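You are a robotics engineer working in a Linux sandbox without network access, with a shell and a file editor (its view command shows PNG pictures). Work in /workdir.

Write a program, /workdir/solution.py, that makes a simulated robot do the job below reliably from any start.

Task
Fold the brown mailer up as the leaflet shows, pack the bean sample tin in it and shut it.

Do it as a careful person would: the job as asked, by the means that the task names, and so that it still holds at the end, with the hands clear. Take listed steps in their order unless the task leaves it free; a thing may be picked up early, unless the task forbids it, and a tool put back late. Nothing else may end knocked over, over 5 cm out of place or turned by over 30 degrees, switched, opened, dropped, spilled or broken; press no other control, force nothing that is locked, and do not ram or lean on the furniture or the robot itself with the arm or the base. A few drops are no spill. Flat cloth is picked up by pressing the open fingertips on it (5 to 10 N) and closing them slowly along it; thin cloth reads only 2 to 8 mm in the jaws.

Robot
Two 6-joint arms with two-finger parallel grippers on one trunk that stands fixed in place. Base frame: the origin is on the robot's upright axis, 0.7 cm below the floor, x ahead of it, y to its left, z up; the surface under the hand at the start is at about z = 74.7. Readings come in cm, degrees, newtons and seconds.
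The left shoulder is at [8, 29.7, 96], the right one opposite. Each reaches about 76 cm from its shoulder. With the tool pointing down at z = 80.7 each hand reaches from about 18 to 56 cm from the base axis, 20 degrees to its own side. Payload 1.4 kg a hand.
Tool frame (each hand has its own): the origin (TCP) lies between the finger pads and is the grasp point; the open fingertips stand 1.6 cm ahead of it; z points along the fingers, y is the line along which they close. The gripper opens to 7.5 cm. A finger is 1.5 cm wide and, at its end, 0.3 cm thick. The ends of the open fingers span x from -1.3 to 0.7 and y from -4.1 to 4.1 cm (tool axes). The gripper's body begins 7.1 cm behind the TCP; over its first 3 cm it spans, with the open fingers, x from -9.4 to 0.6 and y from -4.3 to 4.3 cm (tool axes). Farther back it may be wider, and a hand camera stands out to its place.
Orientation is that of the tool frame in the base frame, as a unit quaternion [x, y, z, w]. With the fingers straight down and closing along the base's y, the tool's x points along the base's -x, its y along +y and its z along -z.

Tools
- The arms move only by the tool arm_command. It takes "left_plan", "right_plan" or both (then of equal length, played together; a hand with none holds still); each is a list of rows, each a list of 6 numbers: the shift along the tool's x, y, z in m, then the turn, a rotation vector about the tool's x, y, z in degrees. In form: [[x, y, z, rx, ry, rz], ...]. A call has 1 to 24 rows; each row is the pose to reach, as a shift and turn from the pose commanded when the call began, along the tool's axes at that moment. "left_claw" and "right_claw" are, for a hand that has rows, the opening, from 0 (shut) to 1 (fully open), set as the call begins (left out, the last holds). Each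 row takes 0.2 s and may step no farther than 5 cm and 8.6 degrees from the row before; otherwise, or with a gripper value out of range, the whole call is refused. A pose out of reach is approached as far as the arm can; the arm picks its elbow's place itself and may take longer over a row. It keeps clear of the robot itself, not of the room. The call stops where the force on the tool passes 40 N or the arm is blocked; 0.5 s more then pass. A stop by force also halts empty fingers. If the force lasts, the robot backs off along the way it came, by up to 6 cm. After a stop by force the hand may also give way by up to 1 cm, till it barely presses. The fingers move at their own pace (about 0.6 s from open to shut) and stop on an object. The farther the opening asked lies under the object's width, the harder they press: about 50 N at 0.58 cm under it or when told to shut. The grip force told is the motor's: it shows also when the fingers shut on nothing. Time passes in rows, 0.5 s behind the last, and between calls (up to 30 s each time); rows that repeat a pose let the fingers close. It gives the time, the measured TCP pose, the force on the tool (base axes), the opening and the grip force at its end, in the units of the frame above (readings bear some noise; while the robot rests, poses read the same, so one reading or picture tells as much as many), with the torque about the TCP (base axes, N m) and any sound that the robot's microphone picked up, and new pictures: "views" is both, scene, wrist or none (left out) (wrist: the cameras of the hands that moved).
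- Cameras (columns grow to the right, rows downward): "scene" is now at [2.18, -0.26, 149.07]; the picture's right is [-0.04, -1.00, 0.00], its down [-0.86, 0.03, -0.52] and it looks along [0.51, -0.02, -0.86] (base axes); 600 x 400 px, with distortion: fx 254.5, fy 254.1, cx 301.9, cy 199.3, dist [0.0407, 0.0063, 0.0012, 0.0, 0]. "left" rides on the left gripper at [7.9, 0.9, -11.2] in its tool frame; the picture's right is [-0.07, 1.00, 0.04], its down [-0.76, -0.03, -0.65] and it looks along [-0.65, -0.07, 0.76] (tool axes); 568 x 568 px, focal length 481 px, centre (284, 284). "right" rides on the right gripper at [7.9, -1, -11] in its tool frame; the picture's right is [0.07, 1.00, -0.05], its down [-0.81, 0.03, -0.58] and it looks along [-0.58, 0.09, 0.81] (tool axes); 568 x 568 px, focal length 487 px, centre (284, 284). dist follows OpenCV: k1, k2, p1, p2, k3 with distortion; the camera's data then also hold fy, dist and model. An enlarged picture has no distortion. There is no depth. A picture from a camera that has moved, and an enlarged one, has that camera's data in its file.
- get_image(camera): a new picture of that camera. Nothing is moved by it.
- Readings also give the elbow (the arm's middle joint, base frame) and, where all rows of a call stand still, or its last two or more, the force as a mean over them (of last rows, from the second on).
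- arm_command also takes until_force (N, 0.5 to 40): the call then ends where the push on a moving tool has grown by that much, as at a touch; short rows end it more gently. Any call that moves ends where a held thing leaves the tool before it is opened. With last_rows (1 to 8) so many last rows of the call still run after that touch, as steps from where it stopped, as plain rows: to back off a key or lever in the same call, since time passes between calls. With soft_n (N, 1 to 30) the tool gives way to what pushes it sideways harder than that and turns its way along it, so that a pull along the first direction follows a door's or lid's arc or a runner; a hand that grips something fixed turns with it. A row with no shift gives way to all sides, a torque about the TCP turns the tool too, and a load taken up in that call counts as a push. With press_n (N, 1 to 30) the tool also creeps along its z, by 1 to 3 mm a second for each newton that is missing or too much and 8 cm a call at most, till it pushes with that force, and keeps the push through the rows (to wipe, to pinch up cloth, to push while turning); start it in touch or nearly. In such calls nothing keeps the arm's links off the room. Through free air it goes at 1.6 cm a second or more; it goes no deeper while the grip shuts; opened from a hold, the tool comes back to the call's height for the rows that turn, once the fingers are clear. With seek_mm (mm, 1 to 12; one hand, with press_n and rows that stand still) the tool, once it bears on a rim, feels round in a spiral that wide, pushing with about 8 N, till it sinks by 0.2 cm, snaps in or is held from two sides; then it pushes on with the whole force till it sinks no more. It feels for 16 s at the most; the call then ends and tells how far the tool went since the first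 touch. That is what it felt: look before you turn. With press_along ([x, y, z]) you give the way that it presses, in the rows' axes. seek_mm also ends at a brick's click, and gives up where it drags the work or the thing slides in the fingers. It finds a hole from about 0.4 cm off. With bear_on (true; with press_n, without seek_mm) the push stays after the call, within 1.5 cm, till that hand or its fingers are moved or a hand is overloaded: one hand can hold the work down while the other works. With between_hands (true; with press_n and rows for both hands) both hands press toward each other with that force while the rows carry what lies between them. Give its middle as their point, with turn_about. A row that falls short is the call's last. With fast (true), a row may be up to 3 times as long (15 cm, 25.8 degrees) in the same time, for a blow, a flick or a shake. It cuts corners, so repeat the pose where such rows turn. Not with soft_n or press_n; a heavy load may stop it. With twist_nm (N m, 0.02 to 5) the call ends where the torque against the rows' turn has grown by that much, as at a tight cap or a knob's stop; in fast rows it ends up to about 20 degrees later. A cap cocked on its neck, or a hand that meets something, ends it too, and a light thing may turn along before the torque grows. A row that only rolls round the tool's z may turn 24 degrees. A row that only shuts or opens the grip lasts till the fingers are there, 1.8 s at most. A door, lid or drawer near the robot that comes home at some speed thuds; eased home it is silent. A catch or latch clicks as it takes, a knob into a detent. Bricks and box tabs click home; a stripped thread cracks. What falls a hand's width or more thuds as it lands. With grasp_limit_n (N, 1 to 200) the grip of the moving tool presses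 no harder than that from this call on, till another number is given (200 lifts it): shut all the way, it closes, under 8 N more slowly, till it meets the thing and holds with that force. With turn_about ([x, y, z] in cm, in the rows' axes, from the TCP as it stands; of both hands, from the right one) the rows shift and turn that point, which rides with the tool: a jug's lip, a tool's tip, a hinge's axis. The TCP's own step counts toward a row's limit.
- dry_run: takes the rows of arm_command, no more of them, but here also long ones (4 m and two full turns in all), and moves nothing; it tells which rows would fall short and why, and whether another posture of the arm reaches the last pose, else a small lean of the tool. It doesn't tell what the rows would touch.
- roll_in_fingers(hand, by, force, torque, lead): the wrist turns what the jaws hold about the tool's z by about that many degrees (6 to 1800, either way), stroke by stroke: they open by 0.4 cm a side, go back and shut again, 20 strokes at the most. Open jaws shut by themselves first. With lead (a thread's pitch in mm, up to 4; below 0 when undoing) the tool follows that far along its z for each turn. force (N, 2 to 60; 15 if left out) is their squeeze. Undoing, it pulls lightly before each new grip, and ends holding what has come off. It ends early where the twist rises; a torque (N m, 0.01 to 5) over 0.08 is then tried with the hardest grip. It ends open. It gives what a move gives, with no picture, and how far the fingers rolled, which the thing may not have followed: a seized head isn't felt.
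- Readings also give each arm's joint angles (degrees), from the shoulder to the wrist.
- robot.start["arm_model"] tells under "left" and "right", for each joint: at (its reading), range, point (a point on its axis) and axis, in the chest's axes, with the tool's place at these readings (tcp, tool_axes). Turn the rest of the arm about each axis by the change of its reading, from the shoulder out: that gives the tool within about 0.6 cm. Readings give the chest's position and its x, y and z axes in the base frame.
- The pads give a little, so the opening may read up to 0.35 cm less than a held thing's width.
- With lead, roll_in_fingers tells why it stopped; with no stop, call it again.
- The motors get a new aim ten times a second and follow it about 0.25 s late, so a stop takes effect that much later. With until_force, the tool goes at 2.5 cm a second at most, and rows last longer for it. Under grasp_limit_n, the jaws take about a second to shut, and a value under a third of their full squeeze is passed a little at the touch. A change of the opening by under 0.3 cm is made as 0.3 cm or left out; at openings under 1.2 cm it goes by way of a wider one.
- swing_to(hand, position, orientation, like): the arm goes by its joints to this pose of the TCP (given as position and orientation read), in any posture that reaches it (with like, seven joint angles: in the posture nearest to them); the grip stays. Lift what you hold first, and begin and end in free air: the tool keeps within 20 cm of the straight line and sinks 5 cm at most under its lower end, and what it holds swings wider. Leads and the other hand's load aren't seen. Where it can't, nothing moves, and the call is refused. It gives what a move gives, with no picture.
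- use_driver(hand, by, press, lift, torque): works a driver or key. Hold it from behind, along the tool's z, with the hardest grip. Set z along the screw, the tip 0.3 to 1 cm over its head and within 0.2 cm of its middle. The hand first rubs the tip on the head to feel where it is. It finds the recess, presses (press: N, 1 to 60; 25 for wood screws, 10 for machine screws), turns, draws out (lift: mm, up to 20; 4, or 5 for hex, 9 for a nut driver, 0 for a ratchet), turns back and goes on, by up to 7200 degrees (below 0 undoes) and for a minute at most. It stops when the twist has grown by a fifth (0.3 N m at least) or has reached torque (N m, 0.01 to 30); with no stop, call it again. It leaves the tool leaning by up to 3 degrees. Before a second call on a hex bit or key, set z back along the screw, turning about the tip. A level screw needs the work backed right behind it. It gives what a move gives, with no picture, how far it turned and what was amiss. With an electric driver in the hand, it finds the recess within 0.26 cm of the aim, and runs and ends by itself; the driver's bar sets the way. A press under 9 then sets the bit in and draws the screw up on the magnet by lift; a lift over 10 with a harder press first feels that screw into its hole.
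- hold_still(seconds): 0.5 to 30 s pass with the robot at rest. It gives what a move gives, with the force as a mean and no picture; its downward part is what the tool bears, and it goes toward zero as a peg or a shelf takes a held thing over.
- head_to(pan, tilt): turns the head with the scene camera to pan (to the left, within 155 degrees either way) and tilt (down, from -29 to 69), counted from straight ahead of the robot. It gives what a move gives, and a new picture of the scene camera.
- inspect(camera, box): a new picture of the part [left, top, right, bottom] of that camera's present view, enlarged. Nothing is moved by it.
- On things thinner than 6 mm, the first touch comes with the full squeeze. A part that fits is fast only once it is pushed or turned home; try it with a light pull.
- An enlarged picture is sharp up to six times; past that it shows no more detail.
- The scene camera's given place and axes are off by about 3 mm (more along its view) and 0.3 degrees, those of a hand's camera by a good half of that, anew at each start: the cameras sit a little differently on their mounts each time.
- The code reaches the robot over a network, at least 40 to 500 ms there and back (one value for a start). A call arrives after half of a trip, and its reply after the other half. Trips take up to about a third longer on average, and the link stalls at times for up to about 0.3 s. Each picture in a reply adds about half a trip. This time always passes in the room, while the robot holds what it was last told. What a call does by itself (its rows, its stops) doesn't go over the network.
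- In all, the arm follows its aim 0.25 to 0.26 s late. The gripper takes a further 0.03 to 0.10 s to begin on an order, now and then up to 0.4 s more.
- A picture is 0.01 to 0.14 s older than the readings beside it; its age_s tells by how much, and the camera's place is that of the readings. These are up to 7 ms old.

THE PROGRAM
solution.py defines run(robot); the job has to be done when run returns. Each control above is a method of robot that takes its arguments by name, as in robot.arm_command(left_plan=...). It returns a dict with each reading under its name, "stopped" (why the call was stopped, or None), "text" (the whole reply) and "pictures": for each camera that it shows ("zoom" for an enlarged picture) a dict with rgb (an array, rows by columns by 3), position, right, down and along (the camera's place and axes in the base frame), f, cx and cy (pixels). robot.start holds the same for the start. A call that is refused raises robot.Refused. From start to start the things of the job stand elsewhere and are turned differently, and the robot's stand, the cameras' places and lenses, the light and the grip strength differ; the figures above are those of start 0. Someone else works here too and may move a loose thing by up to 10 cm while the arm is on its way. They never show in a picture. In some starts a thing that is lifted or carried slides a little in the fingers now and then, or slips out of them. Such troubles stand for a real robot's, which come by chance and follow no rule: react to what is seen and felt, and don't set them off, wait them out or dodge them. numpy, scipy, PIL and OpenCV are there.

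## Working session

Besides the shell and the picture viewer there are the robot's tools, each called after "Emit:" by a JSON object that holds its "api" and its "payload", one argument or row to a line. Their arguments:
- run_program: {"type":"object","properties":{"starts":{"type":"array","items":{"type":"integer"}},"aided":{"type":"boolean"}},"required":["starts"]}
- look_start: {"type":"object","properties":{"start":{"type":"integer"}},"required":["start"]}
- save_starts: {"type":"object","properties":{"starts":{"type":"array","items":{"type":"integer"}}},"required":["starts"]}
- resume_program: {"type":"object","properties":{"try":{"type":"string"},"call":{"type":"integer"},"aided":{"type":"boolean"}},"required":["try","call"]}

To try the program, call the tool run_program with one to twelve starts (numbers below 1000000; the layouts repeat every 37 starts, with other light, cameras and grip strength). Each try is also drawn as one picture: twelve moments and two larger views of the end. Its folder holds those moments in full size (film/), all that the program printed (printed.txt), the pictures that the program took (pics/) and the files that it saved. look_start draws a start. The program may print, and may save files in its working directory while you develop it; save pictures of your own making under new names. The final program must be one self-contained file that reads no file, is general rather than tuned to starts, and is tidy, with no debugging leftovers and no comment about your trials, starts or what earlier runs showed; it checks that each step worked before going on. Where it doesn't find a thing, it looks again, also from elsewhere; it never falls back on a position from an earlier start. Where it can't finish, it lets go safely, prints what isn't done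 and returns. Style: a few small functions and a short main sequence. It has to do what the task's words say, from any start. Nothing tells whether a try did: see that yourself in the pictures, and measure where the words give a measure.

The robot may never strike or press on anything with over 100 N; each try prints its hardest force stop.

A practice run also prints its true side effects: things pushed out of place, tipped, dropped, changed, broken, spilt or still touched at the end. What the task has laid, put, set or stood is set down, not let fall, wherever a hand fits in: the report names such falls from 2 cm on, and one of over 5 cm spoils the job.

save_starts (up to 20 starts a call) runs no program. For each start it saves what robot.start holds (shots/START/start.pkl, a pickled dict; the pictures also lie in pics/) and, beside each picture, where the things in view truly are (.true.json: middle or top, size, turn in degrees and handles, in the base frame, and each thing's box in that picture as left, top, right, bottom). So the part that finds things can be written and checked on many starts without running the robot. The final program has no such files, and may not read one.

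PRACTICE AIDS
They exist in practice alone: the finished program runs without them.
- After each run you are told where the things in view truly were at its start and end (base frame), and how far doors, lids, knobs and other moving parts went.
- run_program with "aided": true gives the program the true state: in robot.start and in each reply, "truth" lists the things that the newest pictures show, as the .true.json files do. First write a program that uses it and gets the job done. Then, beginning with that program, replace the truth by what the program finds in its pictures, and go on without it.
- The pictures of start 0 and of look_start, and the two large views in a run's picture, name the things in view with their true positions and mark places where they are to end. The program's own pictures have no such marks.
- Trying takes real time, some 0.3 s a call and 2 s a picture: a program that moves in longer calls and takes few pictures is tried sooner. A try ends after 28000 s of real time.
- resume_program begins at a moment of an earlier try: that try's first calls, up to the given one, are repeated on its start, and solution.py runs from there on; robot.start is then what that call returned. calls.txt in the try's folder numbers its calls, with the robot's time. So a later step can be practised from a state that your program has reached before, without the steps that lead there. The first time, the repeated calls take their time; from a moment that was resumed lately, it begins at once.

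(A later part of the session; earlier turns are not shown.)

```bash
cd /workdir && cat m6_tidy.py m7_steps.py
```

```text
# ---------------------------------------------------------------- making room

BEST_STATION = np.array([41, 2, TABLE_GUESS, -90])
RIGHT_HAND_ROOM = np.array([[28, -2, 2, 7], [33, -2, 2, 7], [22, 19, 2, 4.5]])
DRAG_SPOTS = [*product(['base'], (0, 7, -7), [0]), *product(['back'], (0, 7, -7), [9.5]), *product(['lid'], (0, 7, -7), [19]),
              ('left outer', -14, 0), ('left inner', -21, 0), ('right outer', 14, 0), ('right inner', 21, 0)]


def ridge(arm):
    return np.array([-10.5 * arm.side, 0, WALL + CARD])


def placed(mailer, balls):
    return np.column_stack([mailer.world(balls[:, :3]), balls[:, 3]])


def choose_station(bench):
    """Where the blank should lie: on the table, in reach of both arms, and with room beside the leaflet."""
    def cost(place):
        mailer = Mailer(place)
        inland = bench.inland(mailer.world(np.array([[12, 0, 0], [9, -5, 0], [-18, -10, 0]])))
        lacks = [2.5 - ball_gap(mailer.footprint(), bench.fence), 3 - min(inland)]
        return np.sum(np.clip(lacks, 0, None) ** 2) + np.sum(((mailer.place - BEST_STATION) / [2, 7, 1, 5]) ** 2)
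    return np.array(min(product((40, 41, 42), range(-7, 17), [bench.mailer.place[2]], (-93, -90, -88)), key=cost))


def slide_path(start, goal, clearance):
    """Places along the table from start to goal, by a detour if the straight way has too little clearance."""
    def path(shift, share):
        via = (start + goal) / 2 + [*shift, 0, share * (goal[3] - start[3])]
        return np.vstack([np.linspace(start, via, 6)[:-1], np.linspace(via, goal, 6)])
    wanted = min(1.5, clearance(start), clearance(goal)) - .5
    return first_good((path(*option) for option in product(sorted(product(range(-12, 13, 4), repeat=2), key=norm), (0, .4, -.4))),
                      lambda places: min(map(clearance, places)) - wanted + 1)


def blank_path(bench, things):
    return slide_path(bench.mailer.place, bench.station,
                      lambda place: min(ball_gap(Mailer(place).footprint(), things), bench.inland(place[:3]) - 9))


def sliding(places, spot, R, force):
    """The poses of a fingertip that bears on a spot of a thing and slides it through these places."""
    points = np.array([Mailer(place).world(np.array(spot)) for place in places])
    pulls = [NIL, *(.42 * step / max(norm(step), .02) for step in np.diff(points, axis=0))]
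    return ([Pose(points[0] + 3 * Z, R), Pose(points[0], R)] + [Pose(p, R, force * (pull - Z)) for p, pull in zip(points, pulls)]
            + [Pose(points[-1], R, -force * Z), Pose(points[-1], R), Pose(points[-1] + 3 * Z, R)])


def way_ease(bench, arm, way, scenes):
    """How freely the arm goes along a sliding way; scenes are the things around at its successive places."""
    def ease(pose, command, things):
        things = things[things[:, 2] + things[:, 3] > pose.p[2] + 1]
        return min(arm.angles_for(pose)[1] / 10, bench.room(arm, pose, things, True) / 2.5, bench.inland(pose.p) / 2,
                   mount_gap(arm.balls(command)) / 1.5)
    poses = way[2:-3:2]
    return min(map(ease, poses, arm.commands(poses), scenes[::2]))


def slide(bench, ways):
    """Go along sliding ways, and at their ends pull harder till the fingers have got there."""
    def go(parts):
        if not bench.move(parts, 1.):
            raise Failed('a hand was stopped while it slid something')
    for arm, way in ways.items():
        bench.travel(arm, way[0], 0)
    go({arm: way[1:3] for arm, way in ways.items()})
    if any(abs(arm.pose().p - way[2].p)[2] > 1.4 for arm, way in ways.items()):
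        raise Failed('the fingers did not land on what they were to slide')
    ends = {arm: shifted(way[-4], arm.pose().p - way[2].p, way[-4].force) for arm, way in ways.items()}
    go({arm: way[3:-3] for arm, way in ways.items()})
    for _ in range(6):
        misses = {arm: np.clip(end.p - arm.pose().p, -1, 1) * (U + V) for arm, end in ends.items()}
        if max(map(norm, misses.values())) < .25:
            break
        go({arm: [arm.goal._replace(force=arm.goal.force + 1.3 * miss)] for arm, miss in misses.items()})
    go({arm: [shifted(pose, (arm.pose().p - pose.p) * (U + V), pose.force) for pose in way[-3:]] for arm, way in ways.items()})


def drag_mailer(bench):
    """Press both hands on level parts of the mailer and slide it a part of its way to the station."""
    places = blank_path(bench, np.vstack([bench.fence, tin_balls(bench.tin)]))
    places = places[abs(places[:, 3] - places[0, 3]) < 42]
    spots = [bench.mailer.folded(name, np.array([u, v, CARD])) for name, u, v in DRAG_SPOTS]
    spots = [spot for spot in spots if spot[2] < 1] + [ridge(arm) for arm in bench.arms if arm.name + ' top' in bench.locked]
    scenes = [np.vstack([bench.fence, Mailer(place, bench.mailer.folds).balls()]) for place in places]

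    def ways(arm):
        def ease(way):
            return min(1, way_ease(bench, arm, way, scenes))
        hands = [axes(turn(-90 * Z) @ slant(-20 * arm.side, front), turn(roll * Z) @ -U)
                 for roll, front in product((0, 70, -70), (15, 0, 30))]
        found = [first_good((sliding(places, spot, R, 12) for R in filter(blunt, hands)), ease) for spot in spots]
        return [(way, ease(way)) for way in found]

    def merit(pair):
        (left, a), (right, b) = pair
        gap = min(ball_gap(bench.left.balls(left[k]), bench.right.balls(right[k])) for k in (0, -1))
        return (30 * min(a, b, gap / 9) - abs(norm(left[1].p - right[1].p) - 22)
                - norm(bench.mailer.local((left[1].p + right[1].p) / 2) - 5 * V) / 2)
    (left, _), (right, _) = best = max(product(*map(ways, bench.arms)), key=merit)
    print('  drag', places[-1], bench.mailer.local(left[1].p), bench.mailer.local(right[1].p), round(merit(best)))
    slide(bench, {bench.left: left, bench.right: right})
    bench.mailer.place = places[-1].copy()
    bench.park(*bench.arms)


def pulling(places, out, lean):
    """Ways on which a fingertip's side bears on the tin and draws it through these places."""
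    R = axes(sin(lean) * out - cos(lean) * Z, -out)
    return [sliding(places, TIN[2] * Z, R @ turn(roll * Z), 6) for roll in (80, -80, 60, -60)]


def shoving(places, out, lean):
    """The way on which the fingers' straight edges shove the tin from the first of these places to the last."""
    ahead = unit(places[-1, :3] - places[0, :3])
    rear = abs(ahead @ turn(places[0, 3] * Z)) @ TIN / 2
    start, end = places[[0, -1], :3] - np.outer([rear + 2, TIN[1] / 2], ahead) + 1.9 * Z + lean / 50 * out
    R = axes(sin(lean) * out - cos(lean) * Z, ahead)
    return [Pose(p, R) for p in (start + 5 * Z, start, *np.linspace(start, end, 5), end, end - ahead, end - ahead + 5 * Z)]


def slide_tin(bench, fitness):
    """Pull or shove the tin, as far as one arm can, towards a place whose fitness is 1."""
    def clearance(place, nudge=2.5):
        return min(ball_gap(tin_balls(place), card) + nudge, bench.inland(place[:3]) - 5)

    def ways():
        for count, lean, arm in product((11, 8, 6, 4), (15, 30, 45, 58), bench.arms[::-1]):
            out, shift = unit((places[count // 3, :3] - shoulder(arm.side)) * (U + V)), (places[count - 1] - places[0])[:3]
            if norm(shift) < 3:
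                break
            if max(unit(np.diff(places[:count, :3], axis=0)) @ out) < -.5:
                yield from ((arm, way, 0) for way in pulling(places[:count], out, lean))
            elif norm(shift) < 16 or count == 4:
                for share in 1, .5, 0:
                    aslant = unit(out - share * (out @ unit(shift)) * unit(shift))
                    yield arm, shoving(places[:count], aslant, lean), min(5, 2.1 / sin(lean))
    card = np.vstack([bench.mailer.footprint(), bench.fence])
    goals = [np.array([x, y, *bench.tin[2:]]) for x, y in product(range(30, 76, 2), range(-44, 6, 2))]
    goals = [goal for goal in goals if clearance(goal, 0) > 1 and norm(goal - bench.tin) > 3]
    goals.sort(key=lambda goal: abs(norm(goal[:2] - shoulder(-1)[:2]) - 42) + norm(goal - bench.tin) / 3)
    places = slide_path(bench.tin, first_good(goals, fitness), clearance)
    scenes = [np.vstack([bench.fence, bench.mailer.balls()])] * len(places)
    arm, way, gap = first_good(ways(), lambda option: way_ease(bench, *option[:2], scenes))
    print('  slide', arm.name, round(gap, 1), bench.tin, way[1].p, way[-2].p, places[-1, :2], way[0].R[2], round(way_ease(bench, arm, way, scenes), 1), round(min(map(clearance, places)), 1))
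    if gap:
        bench.travel(arm, way[0], gap)
        bench.move({arm: way[1:]}, 1.)
    else:
        slide(bench, {arm: way})
    bench.tin[:2] = way[-1].p[:2]
    bench.park(arm)


# ---------------------------------------------------------------- front wall and back wall

def settled(angle):
    """Where a crease comes to rest after it was folded so far."""
    return .55 * angle - 3


def overfold(bench, name, usual):
    """How far to fold a crease so that it rests square: as usual, or by as much more as it fell short before."""
    bench.tops[name] = min(176, bench.tops[name] + (89 - bench.mailer.folds[name]) / .6 * (bench.mailer.folds[name] > 65)
                           if name in bench.tops else usual)
    return bench.tops[name]


def wedge(bench, arm, entry, way):
    """Slide the leaning fingers under a lifted flap as far as its root, and lift what it hangs on."""
    reach(bench, arm, shifted(entry, 2 * Z - .5 * U))
    stroke(bench, arm, [shifted(entry, NIL, -Z), shifted(between(entry, way[0], 5)[1], NIL, 3 * U - Z),
                        shifted(way[0], NIL, 4 * U - Z)], .7)
    note(bench, 'under', arm)
    follow(bench, arm, [shifted(pose, NIL, pose.force + (1 + .5 * pose.force[2]) * U) for pose in way[1:]], V + Z)
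    note(bench, 'lifted', arm)


def lift_ear(bench):
    edge = Edge('left front ear', (-16.65, -9.3), axes(slant(0, 5), -V), 7, 1.5)
    hold(bench, bench.right, product((2, 4, 6), (-2, 0, 2)), [prying(bench.mailer, edge, a) for a in range(0, 70, 10)], 24)
    bench.mailer.folds[edge.panel] = settled(pry(bench, bench.left, edge, 55))


def lift_front(bench):
    R = turn(-10 * Z) @ axes(slant(-54, 3), -V)
    way = [pushing(bench.mailer, 'front', a, (-9.6, -11.3, -min(.5, a / 20)), turn(-.5 * min(a, 56) * U) @ R, 7 * min(1, a / 14))
           for a in (*range(0, 65, 8), 64)]
    hold(bench, bench.right, product((0, 2), (0, 2)), way, 24, bench.mailer.swept('front', 75))
    wedge(bench, bench.left, shifted(way[0], -7.5 * U), way)
    stroke(bench, bench.left, eased(way[:2:-1]) + [shifted(way[2], NIL), shifted(way[2], -8 * U)])
    bench.mailer.folds['front'] = settled(70)


def front_grip(arm, angle, lean=20):
    """The pose that pinches the front wall and holds it at this angle, and the mailer down by it."""
    R = turn((90 - angle) * U)
    return Pose(R @ [(lean / 9 - 9) * arm.side, 0, 3] - HALF_DEPTH * V, R @ axes(slant(-lean * arm.side), -arm.side * U), -16 * Z)


def to_front(bench, arm, lean):
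    """The way to the front wall, as it leans: above it, with the open fingers round it, and pinching it."""
    rest = bench.mailer.folds['front']
    angle = np.clip(rest + 18, 60, 90)
    grip = shifted(front_grip(arm, angle, lean), NIL)
    around = shifted(grip, max(0, WALL * sin(angle - rest) - 1.3) * turn((90 - angle) * U) @ -V)
    clear = backed(around, 4.2 / cos(lean))
    return [shifted(clear, 1.5 * Z), clear, around, grip]


def take_front(bench, arm, lean=20):
    above, *down, grip = to_front(bench, arm, lean)
    reach(bench, arm, above, 5)
    stroke(bench, arm, down)
    note(bench, 'around', arm)
    pinch(bench, arm, grip, CARD)


def tipped(pose, pivot, by, force=NIL):
    return Pose(pivot + (pose.p - pivot) @ turn(by).T, turn(by) @ pose.R, turn(by) @ force)


def crease_back(bench, holder, arm):
    """Hold the back wall flat and tilt the base up by the front wall, so that afterwards the lid stays lifted."""
    def tilting(lean):
        return [tipped(front_grip(arm, 60 - tilt / 2, lean), HALF_DEPTH * V, -tilt * U, min(2.4, tilt / 5) * Z)
                for tilt in np.linspace(0, 80, 8)]

    def leaving(lean):
        clear = shifted(front_grip(arm, 60, lean), -1.5 * V - .6 * Z)
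        return [clear, backed(clear, 6.5), shifted(backed(clear, 6.5), 4 * Z)]
    mailer, s = bench.mailer, arm.side
    lean = first_good((30, 38, 22, 45, 14), lambda lean:
                      leeway(bench, arm, to_front(bench, arm, lean) + tilting(lean) + leaving(lean)))
    way = tilting(lean)
    print('  lean', lean, np.array([leeway(bench, arm, part) for part in (to_front(bench, arm, lean), way, leaving(lean))]))
    card = Pose(np.vstack([mailer.folded(name, COVER[name]) for name in set(PANELS) - set(family('back'))]), np.eye(3))
    swept = np.vstack([mailer.world(tipped(card, HALF_DEPTH * V, -tilt * U).p) for tilt in (40, 55, 70, 84)])
    hold(bench, holder, product((6 * s, 8.5 * s), (9, 10)), way, 18, np.insert(swept, 3, CARD, 1))
    take_front(bench, arm, lean)
    with suppress(Failed):
        follow(bench, arm, way[1:])
    note(bench, 'top', arm)
    top = np.argmin([norm(mailer.world(pose.p) - arm.pose().p) for pose in way])
    stroke(bench, arm, [shifted(pose, NIL) for pose in way[max(3, top):2:-1]], 2)
    bench.holder, bench.grip, mailer.folds['back'] = None, None, 31
    withdraw(bench, holder, Z + s * U, 3 * Z + 7 * s * U)
    bench.park(holder)
    stroke(bench, arm, [shifted(pose, NIL) for pose in way[2::-1]], 2)
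    stroke(bench, arm, [shifted(front_grip(arm, angle, lean), NIL, -8 * Z) for angle in (60, 75, 90, 90, 75, 60)])
    stroke(bench, arm, way[:1], gap=5)
    stroke(bench, arm, leaving(lean), 1.5)
    note(bench, 'left', arm)
    mailer.folds['front'] = 40


def lay_base(bench):
    """Press the base down, in case the mailer has rocked over on to its lid."""
    low = tip((3, 0, 1), slant(15, 10))
    reach(bench, bench.right, shifted(low, 13 * Z))
    stroke(bench, bench.right, [low, shifted(low, 8 * Z)])
    bench.mailer.folds.update(front=40, back=31)


def raise_back(bench):
    plan = plan_sweep(bench, bench.right, 'back', (4, 21, 0), 142, 72, 2.4, 'lid', {'lid': 2.5}, (12.8, 21, 0))
    hold(bench, bench.left, [(-16.2, 0), (-19, 0)], plan.way, 22, bench.mailer.swept('back', 155))
    sweep(bench, bench.right, plan)


# ---------------------------------------------------------------- ears and side walls

FINGER_EDGE, NOTCH_PUSH = np.array([-3.1, 0, -3.2]), U / 9 - Z


def pinch_front(bench, arm):
    """Hold the front wall upright, and the mailer down by it."""
    take_front(bench, arm)
    stroke(bench, arm, [front_grip(arm, 90)])
    bench.holder, bench.grip, bench.held, bench.mailer.folds['front'] = arm, front_grip(arm, 90), 'front', 90
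    note(bench, 'upright', arm)


def fold_ear(bench, arm, wall):
    name, s = f'{arm.name} {wall} ear', -arm.side
    how = (dict(spot=(14.5 * s, 9.1, 0), start=(15.6 * s, 10.8, 0), give={'back': .9}) if wall == 'back'
           else dict(spot=(14.5 * s, -9.6, 0)))
    sweep(bench, arm, plan_sweep(bench, arm, name, top=overfold(bench, name, 165), rest=90, force=2.2, **how))


def hold_ears(bench, arm):
    """Lay the fingers' slanted edges in the notch between the left ears, and so hold both long walls upright."""
    mailer, R = bench.mailer, turn(-7 * Z) @ axes(slant(-42, 8), U)

    def bearing(back, spot, force):
        point = mailer.bent('back', back).folded('left back ear', np.array([*spot, CARD / 2]))
        return Pose(point - 1.5 * V - R @ FINGER_EDGE, R, force * NOTCH_PUSH)
    way = [bearing(back, (-13.7, 12.5), push) for back, push in zip(np.linspace(mailer.folds['back'], 92, 4), (3, 5, 7, 9))]
    grip = bearing(92, (-15.3, 11.9), 22)
    reach(bench, arm, shifted(way[0], 3.5 * Z - 3 * V - 2 * U), 1.2)
    bench.grip = front_grip(bench.holder, 93)
    stroke(bench, arm, [shifted(way[0], 1.2 * Z)])
    arm.contact = FINGER_EDGE
    for pose in way + [shifted(grip, NIL, push * NOTCH_PUSH + along * V) for push, along in ((12, -5), (18, -7), (18, 8), (22, 0))]:
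        stroke(bench, arm, [pose], .5)
        note(bench, 'notch', arm)
    let_go(bench, True)
    bench.holder, bench.grip, bench.held = arm, grip._replace(p=mailer.local(arm.pose().p)), 'ears'
    mailer.folds.update(front=90, back=90)
    note(bench, 'alone', arm)


def lean_lid(bench):
    """Bend the lid back a little, so that its wings are out of the inner walls' way."""
    sweep(bench, bench.right, plan_sweep(bench, bench.right, 'lid', (1, 24.5, CARD), -28, -11, 2.4))


def pinch_side(bench, arm):
    """Hold the mailer down by its finished right wall."""
    grip = tip((10.5, -1.3, 2.5), slant(0, 20), -V, -18 * Z)
    reach(bench, arm, backed(grip), 4)
    stroke(bench, arm, [shifted(grip, NIL)])
    pinch(bench, arm, shifted(grip, NIL), 1)
    stroke(bench, arm, [grip])
    bench.holder, bench.grip, bench.held = arm, grip, 'side'
    note(bench, 'side %.2f' % arm.gap, arm)


def raise_side(bench, arm):
    """Tip the mailer up by the wall that is held, put the fingers under the side's flap, and fold that up."""
    def lifting(lean, front, spot):
        way = [touching(mailer.bent(outer, wall).bent(inner, mailer.folds[inner] + 14), inner, (spot * s, -2, 0),
                        axes(slant(lean * s, front), -V), 1.7)[0] for wall in np.linspace(12, 90, 8)]
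        return [shifted(way[0], (26.8 * s - way[0].p[0]) * U), *way]
    s, mailer, holder, (outer, _, inner) = -arm.side, bench.mailer, bench.holder, family(arm.name + ' outer')
    level, before = front_grip(holder, 90) if bench.held == 'front' else bench.grip, holder.pose().p
    outside, *way = first_good(starmap(lifting, ((52, 15, 21), (50, 24, 21.2), (45, 30, 21.6), (38, 32, 22))),
                               lambda way: leeway(bench, arm, way[:2]))
    print('  lifting', outside.R[:, 2], leeway(bench, arm, [outside]))
    reach(bench, arm, shifted(outside, Z))
    bench.grip = shifted(tipped(level, level.p, -8 * s * V), 2.5 * Z, Z)
    stroke(bench, arm, [outside, shifted(way[0], NIL)], .7)
    note(bench, 'under', arm)
    for bench.grip in shifted(level, NIL, -2 * Z), level:
        stroke(bench, arm, way[:1], .7)
    mailer.place[:2] += (holder.pose().p - before)[:2]
    note(bench, 'lowered', arm)
    if bench.held == 'front':
        bench.grip, mailer.folds['front'] = front_grip(holder, 82), 82
    follow(bench, arm, way[1:])
    note(bench, 'top', arm)
    stroke(bench, arm, [shifted(pose, NIL) for pose in way[:1:-1]] + [shifted(way[1], 5 * s * U)], 1.5)
    mailer.folds[outer] = settled(90)


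PALM_EDGE = np.array([.3, 0, -8.7])


def straddling(mailer, arm, wall, top, lean, spot=(19.7, -2), gap=4.2):
    """The pose with one finger on this spot of the inner wall and the other outside, and that finger's place."""
    s, (outer, strip, inner) = -arm.side, family(arm.name + ' outer')
    state = mailer.bent(outer, wall).bent(strip, top).bent(inner, mailer.folds[inner] + 10 * (top > mailer.folds[strip] + 4))
    finger = state.folded(inner, np.array([spot[0] * s, spot[1], -.1]))
    return tip(finger + gap / 2 * (s * cos(lean) * U - sin(lean) * Z), slant(lean * s, 24)), finger


def creasing(mailer, arm, wall, top, lean, moments, *where):
    """The straddling pose whose push gives these moments at the outer wall's foot and at its top."""
    pose, finger = straddling(mailer, arm, wall, top, lean, *where)
    outer, strip, _ = family(arm.name + ' outer')
    levers = [np.cross(arm.side * V, finger - mailer.bent(outer, wall).folded(name, PANELS[name].hinge)) for name in (outer, strip)]
    return shifted(pose, NIL, np.linalg.solve([*levers, V], [*moments, 0]))


def crease_top(bench, arm):
    """Stand the outer wall up, bend its top crease over the ears, and fold that further while the wall leans out."""
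    s, mailer, (outer, strip, _) = -arm.side, bench.mailer, family(arm.name + ' outer')
    rest = mailer.folds[outer]
    way = [shifted(straddling(mailer, arm, wall, mailer.folds[strip] + 2, 50)[0], NIL,
                   np.interp(wall, [rest, 90], [0, 2.5]) * mailer.bent(outer, wall).ways(outer)[1])
           for wall in np.linspace(max(26, rest - 12), 90, 7)]
    over = [shifted(straddling(mailer, arm, 90, top, lean)[0], NIL, -force * (s * cos(dip) * U + sin(dip) * Z))
            for top, lean, dip, force in ((8, 50, 22, 5), (22, 48, 36, 8), (45, 45, 56, 8.5), (64, 38, 72, 9))]
    reach(bench, arm, shifted(way[0], 6 * s * U), 4.2)
    stroke(bench, arm, way[:1])
    follow(bench, arm, way[1:] + way[-1:])
    note(bench, 'up', arm)
    push_through(bench, arm, over, 2.3)
    follow(bench, arm, [creasing(mailer, arm, wall, top, 30, (foot, 23)) for wall, top, foot in
                        ((82, 80, 8), (72, 90, -3), (65, 96, -8), (60, 100, -12), (56, 103, -14), (52, 105, -15), (52, 105, -16))],
           U, until=lambda finger: abs(finger[0]) > 13.2)
    note(bench, 'out', arm)
    stroke(bench, arm, [creasing(mailer, arm, 50, top, 30, (0, moment)) for top, moment in ((85, 10), (60, 0), (35, 0))])
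    mailer.folds.update({outer: 47, strip: settled(106)})
    note(bench, 'creased', arm)


def astride(arm):
    """The pose with a finger on either side of a double wall and the palm just over it."""
    return tip((-10.5 * arm.side, 2.5, 1.8), slant(0, 48), -V)


def roll_side(bench, arm):
    """Stand the outer wall up with one finger, and with the other roll the inner wall over the ears into the box."""
    def rolling(height, lean, inward, down):
        return tip(((11 - 2.9 * cos(lean)) * s, -1, height + 2.9 * sin(lean)), slant(lean * s, 24), -V, (-inward * s, 0, -down))
    s, mailer = -arm.side, bench.mailer
    rest, strip, _ = (mailer.folds[name] for name in family(arm.name + ' outer'))
    way = [creasing(mailer, arm, wall, top, lean, moments, (21.3, -1), 5.8) for wall, top, lean, *moments in
           ((rest, strip - 25, 40, 0, 0), (rest, strip, 48, 0, 0), (60, strip + 6, 52, 9, 4), (75, strip + 10, 52, 19, 5))]
    if norm(mailer.local(arm.pose().p) - way[0].p) > 5:
        reach(bench, arm, backed(way[0], 4), 5.8)
    stroke(bench, arm, way[:1], gap=5.8)
    follow(bench, arm, way[1:], U)
    push_through(bench, arm, [rolling(4.1, 46, 4.5, 0), rolling(4.6, 33, 3, 3)], 1.8)
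    push_through(bench, arm, [rolling(4.9, 18, 1.5, 6), tip((9.2 * s, -.5, 3.5), slant(0, 26), -V, -3 * Z)], 2.7)
    stroke(bench, arm, [shifted(astride(arm), -.7 * s * U)], .5, gap=4.4)
    note(bench, 'around', arm)


def squeeze_side(bench, arm):
    """Squeeze the double wall, bear on it with the palm, and ease the fingers till the tabs drop into their slots."""
    pressing, clicks, walls = shifted(astride(arm), -.6 * Z, -20 * Z), bench.clicks, family(arm.name + ' outer')
    stroke(bench, arm, [astride(arm)] * 4, gap=.6, grasp_limit_n=200)
    note(bench, 'shut %.2f' % arm.gap, arm)
    bench.mailer.folds.update(dict.fromkeys(walls, 90))
    arm.contact = PALM_EDGE
    for gap, push in (1.02, 16), (1.09, 14), (.95, 22), (1.05, 12), (1.14, 24), (.98, 10), (.91, 22), (1.05, 16):
        if bench.held == 'ears':
            bench.grip = bench.grip._replace(force=push * NOTCH_PUSH)
            if push > 20 and bench.holder.gap > 1:
                bench.move({bench.holder: [bench.holder.goal] * 5}, gap=.75)
                note(bench, 'drawn %.2f' % bench.holder.gap, bench.holder)
        try:
            stroke(bench, arm, [pressing] * 2, gap=.6)
            stroke(bench, arm, [pressing] * 7, gap=gap)
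        except Failed:
            pressing = pressing._replace(force=.75 * pressing.force)
        state(bench, 'cycle', arm)
        if bench.clicks > clicks:
            bench.locked |= {'front', 'back', arm.name + ' front ear', arm.name + ' back ear', *walls}
            bench.mailer.folds.update(dict.fromkeys(bench.locked, 90))
            with suppress(Failed):
                stroke(bench, arm, [pressing] * 4, gap=1.5)
            break
    stroke(bench, arm, [astride(arm)])
    stroke(bench, arm, [astride(arm)], gap=3)
    withdraw(bench, arm, 6 * Z - 3 * V)
    state(bench, 'off', arm)
```

```bash
cd /workdir && cat m8_shut.py m9_main.py xd.py x6.py; cat mk sub.py
```

```text
# ---------------------------------------------------------------- the tin

def tin_grip(bench, place):
    """The ease with which the right hand can take the tin at this place, its lean, and its pose."""
    things = np.vstack([bench.fence, bench.mailer.balls()])

    def option(tilt, lean, flip):
        pose = Pose(place[:3] + (1 + abs(tilt) / 40) * Z, turn((place[3] + flip) * Z) @ turn(tilt * U) @ axes(slant(lean), U))
        margin = min(bench.right.angles_for(each)[1] for each in (backed(pose), pose, shifted(pose, 6 * Z)))
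        return min(margin / 8, ball_gap(bench.right.balls(pose, 7.5), things) / 1.5), lean, pose
    return first_good((option(*each) for each in product((0, 8, -8, 15, -15), (15, 8, 22, 30), (0, 180))), lambda found: found[0])


def take_tin(bench, arm, take):
    bench.travel(arm, backed(take), 7.5)
    seen = fit_tin(bench.look_from(arm), bench.tin)
    print('  tin', bench.tin, seen)
    if seen is None or norm(seen[:2] - bench.tin[:2]) > .9 or abs(sin(seen[3] - bench.tin[3])) > .15:
        raise Failed('the tin is not where it was')
    take = shifted(take, (seen - bench.tin)[:3] * .7)
    if not (bench.move({arm: [take]}, 1.) and bench.move({arm: [take] * 8}, gap=0, grasp_limit_n=45)
            and abs(arm.gap - TIN[1]) < .5):
        raise Failed('the tin is not in the fingers')
    balls, bench.tin = tin_balls(bench.tin), None
    arm.load = np.column_stack([(balls[:, :3] - take.p) @ take.R, balls[:, 3]])
    if not bench.move({arm: [shifted(take, 6 * Z)]}, 1.):
        raise Failed('the tin slipped')


def pack_tin(bench):
    arm, (ease, lean, take) = bench.right, tin_grip(bench, bench.tin)
    if ease < .7:
        return slide_tin(bench, lambda place: min(tin_grip(bench, place + [1, y, 0, 0])[0] for y in (-1, 1)))
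    put = Pose(np.array([-1, 0, 1.6]), turn(7 * U) @ axes(slant(lean), U))
    take_tin(bench, arm, take)
    reach(bench, arm, shifted(put, 8 * Z - V), None)
    stroke(bench, arm, [shifted(put, .7 * Z)])
    stroke(bench, arm, [shifted(put, NIL, -4 * Z)], .3)
    note(bench, 'put %.2f' % arm.gap, arm)
    arm.load = NOTHING
    stroke(bench, arm, [put] * 4, gap=6.3)
    stroke(bench, arm, [shifted(put, 8 * Z - V)], 1.5)


# ---------------------------------------------------------------- shutting

def fold_wing(bench, arm):
    s = -arm.side
    plan = plan_sweep(bench, arm, arm.name + ' wing', (13.9 * s, 18.6, 0), overfold(bench, arm.name + ' wing', 166), 90, 3.5, give={'lid': 3.5})
    hold(bench, bench.other(arm), [(u * s, -.5, CARD + TIN[2]) for u in (-2, -4)], plan.way, 20,
         bench.mailer.swept(plan.name, 166))
    sweep(bench, arm, plan)


def hold_ridge(bench, arm):
    bear_down(bench, arm, tip((-10.35 * arm.side, 1.5, WALL + CARD), slant(-31 * arm.side, 10), -V, -25 * Z))
    bench.held = 'ridge'
    note(bench, 'ridge', arm)


def fold_tuck(bench, arm):
    """Pinch the tuck flap by its end and roll it forward."""
    def pinching(lean, lid, tuck):
        state = mailer.bent('lid', lid).bent('tuck', tuck)
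        return Pose(state.folded('tuck', np.array([6.8 * s, 28.7, CARD / 2])), turn((lid + tuck) * U) @ axes(slant(lean * s), s * U),
                    -np.interp(tuck - rest[1], [0, 20], [0, 2.4]) * state.ways('lid')[1])

    def rolling(ahead, lean):
        way = [pinching(lean, *angles) for angles in np.linspace((rest[0] + ahead, rest[1]), (-10, 98), 8)]
        end = pinching(lean, -5, 52)
        return [backed(way[0], 5), *way, backed(end, 0), backed(end, 6)]
    mailer, s = bench.mailer, -arm.side
    rest = mailer.folds['lid'], mailer.folds['tuck']
    near, *way, end, away = first_good(starmap(rolling, product((0, 5), (70, 76, 64, 82, 58))), lambda way: leeway(bench, arm, way))
    reach(bench, arm, near, 5)
    stroke(bench, arm, way[:1])
    pinch(bench, arm, way[0], CARD)
    stroke(bench, arm, way[1:] + way[-1:])
    note(bench, 'top', arm)
    mailer.folds.update(lid=-3, tuck=settled(98))
    stroke(bench, arm, [end])
    stroke(bench, arm, [end], gap=3)
    stroke(bench, arm, [away], 1.5)


def lower_lid(bench, arm):
    sweep(bench, arm, plan_sweep(bench, arm, 'lid', (-2 * arm.side, 26.9, 0), 60, 26, 3.2, 'tuck', {'tuck': .5}, (-4 * arm.side, 27.3, 0)))


def tuck_in(bench, arm):
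    """With one finger push the tuck flap in behind the front wall, and with the other bring the lid down."""
    def closing(lean):
        def hand(front):
            return axes(slant(lean * s, front), s * U)
        way = [pushing(mailer.bent('lid', lid), 'tuck', tuck, (-3 * s, 30.2, -.1), hand(30), push, -drag)
               for lid, tuck, push, drag in path]
        way += [Pose(np.array([-3 * s, v, z]), hand(front), push * V - down * Z) for v, z, front, push, down in
                ((-5.9, 7, 18, 1.5, 3), (-6.4, 7, 7, -.5, 4), (-7.6, 6.6, 0, 0, 6), (-7.6, 6.6, 0, 0, 11))]
        return [shifted(pose, 2.5 * pose.R[:, 1] * np.sign(pose.R[1, 1]), pose.force) for pose in way]
    mailer, s = bench.mailer, -arm.side
    rest, tuck = mailer.folds['lid'], min(66, mailer.folds['tuck'])
    path = [(rest - 14, tuck - 8, 0, 0), (rest, tuck, 0, 0), (rest / 2 + 25, tuck + 10, 1.4, 0), (49, 78, 2.7, -.3), (50, 95, 4, 0),
            (51, 103, 4.5, .6), (53, 108, 4.6, 1), (58, 109, 4.6, 1.2), (63, 109, 4.5, 1.4), (68, 107, 4, 1.4)]
    way = first_good(map(closing, (18, 26, 34, 42)), lambda way: leeway(bench, arm, way))
    reach(bench, arm, way[0], 5)
    stroke(bench, arm, way[1:2], .6)
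    follow(bench, arm, way[2:-4], V + Z)
    push_through(bench, arm, way[-4:], 1.6)
    mailer.folds.update(lid=90, tuck=90)
    withdraw(bench, arm, 4 * Z)


def press_lid(bench, arm):
    def pressing(out, front):
        R = axes(slant(-out * arm.side, front), -V)
        return [pushing(bench.mailer, 'lid', angle, (0, 23, 0), R, force) for angle, force in ((rest - 16, 0), (rest, 0), (90, 16))]
    rest = bench.mailer.folds['lid']
    way = first_good(starmap(pressing, product((5, 15), (10, 20))), lambda way: leeway(bench, arm, way))
    reach(bench, arm, way[0])
    stroke(bench, arm, way[1:], .5)
    note(bench, 'pressed', arm)
    bench.mailer.folds.update(lid=90, tuck=90)
    withdraw(bench, arm, 4 * Z)


# ---------------------------------------------------------------- the job

def look(bench):
    """Take the free hands out of the way and see how the mailer stands."""
    bench.park(*(arm for arm in bench.arms if arm is not bench.holder))
    if bench.holder and not bench.held:
        let_go(bench)
        bench.park(*bench.arms)
    loose = [name for name in NAMES[1:] if name not in bench.locked]
    arms = np.vstack([arm.balls(arm.pose()) for arm in bench.arms])
    for gaze in GAZES:
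        guess, pic = bench.mailer, bench.look_close(bench.mailer.world(7 * V), 62)
        score = likeness(pic, bench.palette, arms)
        found = checked(bench, pic, fit_mailer(score, guess, bench.last_folds, loose), score)
        if score(found) < 150:
            bench.look_wide(*gaze)
            continue
        bench.mailer, bench.last_folds = found, dict(found.folds)
        if norm(found.place[:2] - guess.place[:2]) < 2.5:
            return
    raise Failed('the mailer was not found')


def back_off(bench, arm):
    """Set down the tin if the hand has it, open the fingers unless they are shut, and draw them out."""
    if len(arm.load) and abs(arm.gap - TIN[1]) < .5:
        bench.move({arm: [shifted(arm.pose(), (bench.mailer.place[2] - arm.pose().p[2]) * Z)]}, .5, until_force=10)
    arm.load, pose = NOTHING, arm.pose()
    bench.move({arm: [pose] * 3}, gap=max(5, arm.gap + 1) * (arm.gap > .1))
    bench.move({arm: [shifted(pose, up * Z - 7 * pose.R[:, 2]) for up in (0, 3)]}, 1.5)


def recover(bench):
    """Let go of everything, and take both hands away."""
    for _ in range(3):
        try:
            for arm in sorted(bench.arms, key=lambda arm: arm is bench.holder):
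                if arm is bench.holder:
                    let_go(bench)
                elif len(arm.load) or .1 < arm.gap < 1.2 or bench.room(arm, arm.pose(), bench.things()) < 3:
                    back_off(bench, arm)
            bench.park(*bench.arms)
            return
        except (Failed, bench.robot.Refused) as trouble:
            print('While letting go:', trouble)


def ensure(bench, aim, done, step, tries=3, check=look, needed=True):
    """Do a step and check it, again and again till its aim is reached."""
    for _ in range(tries):
        if done():
            return
        begin(bench, aim)
        try:
            step()
            check(bench)
        except (Failed, bench.robot.Refused) as trouble:
            print(f'Trying to {aim}: {trouble}')
            recover(bench)
            check(bench)
    if needed and not done():
        raise Failed(f'could not {aim}')


def bring_mailer(bench, place, slack, **options):
    """Drag the mailer towards its station till it is within the slack of this place."""
    ensure(bench, 'turn the mailer to face the robot', lambda: all(abs(bench.mailer.place - place) < slack),
           lambda: drag_mailer(bench), needed=False, **options)


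def straighten(bench):
    if not bench.held:
        bring_mailer(bench, np.clip(BEST_STATION, bench.station - 1, bench.station + 1), (2, 3, 9, 5.5), tries=2)


def fold(bench, name, low, step, *args, high=125, held=None, unless=lambda: False, **options):
    def attempt():
        if held:
            holding(bench, *held)
        straighten(bench)
        step(bench, *args)
    ensure(bench, f'fold the {name}', lambda: unless() or low < bench.mailer.folds[name] < high, attempt, **options)


def clear_station(bench):
    """Get the tin out of the way of the blank and of the hands."""
    def aside(place):
        return ball_gap(tin_balls(place), keep_out)
    there = Mailer(bench.station)
    keep_out = np.vstack([*(Mailer(place).footprint()[::2] for place in blank_path(bench, bench.fence)[2:]),
                          there.footprint() + [0, 0, 0, 1.5], placed(there, RIGHT_HAND_ROOM)])
    print('station', bench.station, 'blank', bench.mailer.place, 'tin', bench.tin, 'edge %.0f %.0f' % (atan(*bench.edge[0][1::-1, 0]), bench.edge[1][0]))
    ensure(bench, 'slide the tin aside', lambda: aside(bench.tin) > -.5, lambda: slide_tin(bench, aside), 9, find_both)


def make_room(bench):
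    survey(bench)
    for arm in bench.arms:
        calibrate(bench, arm, 5)
    bench.station = choose_station(bench)
    clear_station(bench)
    bring_mailer(bench, bench.station, (.8, 1.2, 9, 2.2), tries=6, check=find_blank)
    find_blank(bench, 1.5)
    for arm in bench.arms:
        calibrate(bench, arm, 11)


def raise_walls(bench):
    def attempt():
        straighten(bench)
        fold(bench, 'left front ear', 22, lift_ear, unless=lambda: bench.mailer.folds['front'] > 14, tries=4)
        fold(bench, 'front', 25, lift_front)
        fold(bench, 'back', 22, crease_back, *bench.near_and_far(), tries=1, needed=False)
        fold(bench, 'back', 22, lay_base, tries=1)
        straighten(bench)
        raise_back(bench)
    ensure(bench, 'raise the front and back wall', lambda: bench.mailer.folds['back'] > 58, attempt, 4)


def holding(bench, arm, what):
    """See to it that this hand holds the front wall, the ears or the finished side."""
    def take():
        if what == 'ears':
            holding(bench, bench.right, 'front')
        elif bench.holder:
            let_go(bench)
            look(bench)
        straighten(bench)
        {'front': pinch_front, 'ears': hold_ears, 'side': pinch_side, 'ridge': hold_ridge}[what](bench, arm)
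    ensure(bench, f'hold the {what}', lambda: (bench.holder, bench.held) == (arm, what), take, 2)


def lock_side(bench, arm, held):
    holding(bench, bench.other(arm), held)
    begin(bench, 'roll')
    folds, (outer, strip, inner) = bench.mailer.folds, family(arm.name + ' outer')
    bend = folds[strip] + folds[inner]
    if bend < 42:
        crease_top(bench, arm)
        roll_side(bench, arm)
    elif bend + folds[outer] < 235:
        folds.update({strip: 52, inner: bend - 52})
        roll_side(bench, arm)
    else:
        reach(bench, arm, shifted(astride(arm), 7 * Z - 3 * V), 4.4)
        stroke(bench, arm, [astride(arm)])
    squeeze_side(bench, arm)
    let_go(bench)


def fold_right_side(bench):
    left, right = bench.arms
    for arm in right, left:
        for wall in 'back', 'front':
            fold(bench, f'{arm.name} {wall} ear', 70, fold_ear, arm, wall, held=(bench.other(arm), 'front'))
        fold(bench, 'right outer', 32, raise_side, right, held=(left, 'front'))
    fold(bench, 'lid', -30, lean_lid, high=-4, held=(left, 'ears'))
    lock_side(bench, right, 'ears')


def fold_left_side(bench):
    left, right = bench.arms
    for wall in 'back', 'front':
        fold(bench, f'left {wall} ear', 70, fold_ear, left, wall, held=(right, 'side'))
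    fold(bench, 'left outer', 32, raise_side, left, held=(right, 'side'))
    lock_side(bench, left, 'side')


def fold_sides(bench):
    ensure(bench, 'lock the right wall', lambda: 'right top' in bench.locked, lambda: fold_right_side(bench))
    ensure(bench, 'lock the left wall', lambda: 'left top' in bench.locked, lambda: fold_left_side(bench))


def pack(bench):
    def check(bench):
        look(bench)
        find_tin(bench)
    find_tin(bench)
    ensure(bench, 'pack the tin', lambda: norm(bench.mailer.local(bench.tin[:3])) < 5, lambda: pack_tin(bench), 7, check)
    bench.packed, bench.tin = bench.mailer.local(bench.tin[:3]), None


def shut(bench):
    for arm in bench.arms[::-1]:
        fold(bench, arm.name + ' wing', 80, fold_wing, arm)
    holder, arm = bench.near_and_far()
    fold(bench, 'tuck', 25, fold_tuck, arm, held=(holder, 'ridge'))
    fold(bench, 'lid', 15, lower_lid, arm, held=(holder, 'ridge'))
    fold(bench, 'lid', 68, tuck_in, arm, held=(holder, 'ridge'))
    recover(bench)
    bench.mailer.folds['lid'] = 80
    fold(bench, 'lid', 86, press_lid, holder)

# ---- dev helpers
import pickle, time, os
np.set_printoptions(precision=1, suppress=True, linewidth=200)
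_take = Rig.take
def take(self, reply):
    for l in reply['text'].split('\n'):
        if not l.startswith(('t:', 'left_', 'right_', 'chest', 'head', 'stops so')) and 'joints allow' not in l and 'pics/' not in l: print('  >>', l[:300])
    track(self, reply.get('truth'))
    return _take(self, reply)
Rig.take = take
class Count:
    def __init__(s, robot, n=0): s.r, s.n, s.start, s.Refused = robot, n, robot.start, robot.Refused
    def __getattr__(s, k):
        def f(**kw):
            r = getattr(s.r, k)(**kw); s.n += 1; return r
        return f
def short(n): return n.replace('brown mailer', '').replace(' wall', '').replace('lid wing', 'wing').replace(' flap', '').strip()
def true_place(truth):
    T = {short(t['name']): t for t in truth}; m = T.get('')
    if m is None: return None
    A = [(0, 0)]; B = [m['centre'][:2]]
    for n in ('front', 'back', 'left outer', 'right outer'):
        if n in T: A += [PANELS[n].hinge[:2]]; B += [T[n]['pivot'][:2]]
    A = np.array(A) @ [1, 1j]; B = np.array(B) @ [1, 1j]
    a = np.angle(((B - B.mean()) * np.conj(A - A.mean())).sum() + 10 * np.exp(1j * np.radians(m['yaw']))); o = B.mean() - A.mean() * np.exp(1j * a)
    return np.array([o.real, o.imag, m['centre'][2], np.degrees(a), m['tilt']])
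SHOTS = []
USE_TRUTH = False
QUIET = True
def track(b, T):
    if not T: return
    if not hasattr(b, 'tf'): b.tf = dict.fromkeys(PANELS, 0.); b.tp = None; b.shown = dict(b.tf)
    b.fresh = set()
    for t in T:
        if 'now' in t and short(t['name']) in PANELS: b.tf[short(t['name'])] = t['now']; b.fresh.add(short(t['name']))
    p = true_place(T)
    if p is not None and (b.tp is None or len(b.fresh) > 4 or norm(p - b.tp) > .7): b.tp = p
def changes(b):
    o = ''
    for n, v in b.tf.items():
        if abs(v - b.shown[n]) > (.7 if n in ('front', 'back') and v > 84 else 2.5): o += '%s=%.0f ' % (sh(n), v); b.shown[n] = v
    return o
def sh(n): return n.replace('left ', 'L').replace('right ', 'R').replace(' ear', 'E')
_print = print
def print(*a, **k):
    with open('full.txt', 'a') as f: _print(*a, **k, file=f)
    if not QUIET or str(a[0]).startswith(('EXC', 'Not', 'END')): _print(*a, **k)
def note(b, tag='', arm=None):
    if not hasattr(b, 'bias'): return
    o = ''
    if arm: o += '%s tip %s err %s m%d ' % (arm.name[0], b.mailer.local(arm.pose().p), b.mailer.local(arm.pose().p) - b.mailer.local(arm.goal.p), arm.angles_for(arm.goal)[1])
    d = b.tp[:4] + b.bias - b.mailer.place
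    if norm(d[:3]) > .3 or abs(d[3]) > 1 or b.tp[4]: o += 'MOVED %s tilt %d ' % (d, b.tp[4])
    print('  ', b.robot.n, tag, o + changes(b))
def trace(b, arm, extra):
    if not hasattr(b, 'bias'): return
    keep = dict(b.shown); note(b, '~ x%s' % extra, arm); b.shown = keep
def checked(b, pic, seen, score):
    if not hasattr(b, 'bias'):
        SHOTS.append((b.robot.n, pic, None, None, np.vstack([a.balls(a.pose()) for a in b.arms]), b.mailer.place, dict(b.mailer.folds), set(b.locked)))
        print('  SEE', len(SHOTS) - 1, seen.place, ' '.join('%s=%.0f' % (sh(n), v) for n, v in seen.folds.items() if abs(v) > 4 and n not in b.locked)); return seen
    track(b, b.seen.get('truth')); tr = Mailer(b.tp[:4] + b.bias, b.tf); tr.place[2] = seen.place[2]
    SHOTS.append((b.robot.n, pic, tr.place.copy(), dict(b.tf), np.vstack([a.balls(a.pose()) for a in b.arms]), b.mailer.place, dict(b.mailer.folds), set(b.locked))); pic['palette'] = b.palette; pic['before'] = dict(b.last_folds)
    print('  LOOK', len(SHOTS) - 1, 'moved', (tr.place - b.mailer.place)[[0, 1, 3]], changes(b), '| vision %.0f' % score(seen), (seen.place - tr.place)[[0, 1, 3]],
          ' '.join('%s %.0f/%.0f' % (sh(n), seen.folds[n], v) for n, v in b.tf.items() if abs(seen.folds[n] - v) > 4.5 and n not in b.locked))
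    tr.folds.update(dict.fromkeys(b.locked, 90))
    return tr if USE_TRUTH else seen
AIMS = []
def begin(b, aim):
    AIMS.append(aim)
    if len(AIMS) > 60 or (AIMS[-7:] == [aim] * 7 and aim.startswith(('fold', 'raise'))): raise KeyError('dev stop at ' + aim)
    if hasattr(b, 'tf') and not hasattr(b, 'bias') and aim.startswith('fold'): b.bias = b.mailer.place - b.tp[:4]; print('bias', b.bias)
    print('##', b.robot.n, aim, '%.0fs' % (time.time() - T0)); save(b, 'c%d' % b.robot.n)
T0 = time.time()
def save(b, name):
    r = b.robot; b.robot = None; st = dict(b.__dict__); st['arms'] = [{**a.__dict__, 'views': []} for a in b.arms]; st['holder'] = b.holder and b.holder.name; st['seen'] = None; st['mailer'] = b.mailer.__dict__; del st['left'], st['right']
    pickle.dump((r.n, st), open(name + '.ck', 'wb')) if False else open(name + '.ck', 'wb').write(pickle.dumps((r.n, plain(st)))); b.robot = r
def plain(x):
    if isinstance(x, Pose): return ('POSE', *x)
    if isinstance(x, dict): return {k: plain(v) for k, v in x.items()}
    if isinstance(x, list): return [plain(v) for v in x]
    return x
def restore(robot, *paths):
    def off(path):
        st = pickle.load(open('/workdir/runs/' + path + '.ck', 'rb'))[1]['reply']
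        return sum(norm(np.subtract(st[k + '_position'], robot.start[k + '_position'])) for k in ('left', 'right')) + abs(st['t'] - robot.start['t']) / 5
    path = min(paths, key=off); print('from', path, off(path))
    n, st = pickle.load(open('/workdir/runs/' + path + '.ck', 'rb')); b = Bench(Count(robot, n))
    for a, d in zip(b.arms, st.pop('arms')): a.__dict__.update({k: Pose(*v[1:]) if isinstance(v, tuple) else v for k, v in d.items()})
    b.mailer.__dict__.update(st.pop('mailer')); del st['robot']; b.__dict__.update(st)
    if b.grip is not None: b.grip = Pose(*b.grip[1:]); b.holder = getattr(b, b.holder); b.held = b.held or ('front' if b.grip.p[1] < -5 else None)
    return b
def run(robot):
    try: main(robot)
    except Exception as e:
        import traceback; print('EXC', repr(e), [(f.name, f.lineno) for f in traceback.extract_tb(e.__traceback__)][1:])
    print('END %.0fs' % (time.time() - T0)); robot.head_to(pan=-150, tilt=-25)
    pickle.dump(SHOTS, open('shots.pkl', 'wb')); pickle.dump(LOG, open('log.pkl', 'wb'))
_send = Rig.send
def send(self, commands, options):
    n = max(map(len, commands.values())); P = [commands.get(a, [a.command] * n) for a in self.arms]
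    g = [ball_gap(self.left.balls(l), self.right.balls(r)) for l, r in zip(*P)]; k = int(np.argmin(g))
    if g[k] < 1:
        A, B = self.left.balls(P[0][k]), self.right.balls(P[1][k]); G = cdist(A[:, :3], B[:, :3]) - A[:, 3:] - B[:, 3]
        print('  ARMS %.1f' % g[k], *np.unravel_index(G.argmin(), G.shape))
    for a in commands:
        q, m = min((inverse(a.side, *c[:2]) for c in commands[a]), key=lambda t: t[1])
        if m < 1: print('  LIMIT', a.name, q)
    ok = _send(self, commands, options)
    for a in commands: LOG.append((a.side, ok, a.q, inverse(a.side, *commands[a][-1][:2])[0], commands[a][-1].force, self.reply[a.name + '_ft_force'], self.reply[a.name + '_torque'], a.pose().p - a.goal.p))
    return ok
LOG = []
Rig.send = send
def state(b,tag,arm):
    if hasattr(b,'tf'): print('  ',b.robot.n,tag,'%.2f'%arm.gap,' '.join('%s%.1f'%('' if n in b.fresh else '?',b.tf[n]) for n in ['front','back',*family(arm.name+' outer')]),'clicks',b.clicks)
def main(robot):
    b=Bench(Count(robot));L,R=b.arms
    make_room(b);raise_walls(b);fold_sides(b);pack(b);shut(b)
#!/bin/sh
cd /workdir; cat m[1-9]_*.py xd.py "$@" > solution.py
def sub(f,a,b):
    s=open('/workdir/'+f).read();assert s.count(a)==1,(f,a,s.count(a));open('/workdir/'+f,'w').write(s.replace(a,b))
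def cut(f,start,end,new):
    f='/workdir/'+f;s=open(f).read();a=s.index(start);b=s.index(end,a) if end else len(s);open(f,'w').write(s[:a]+new+s[b:])
```

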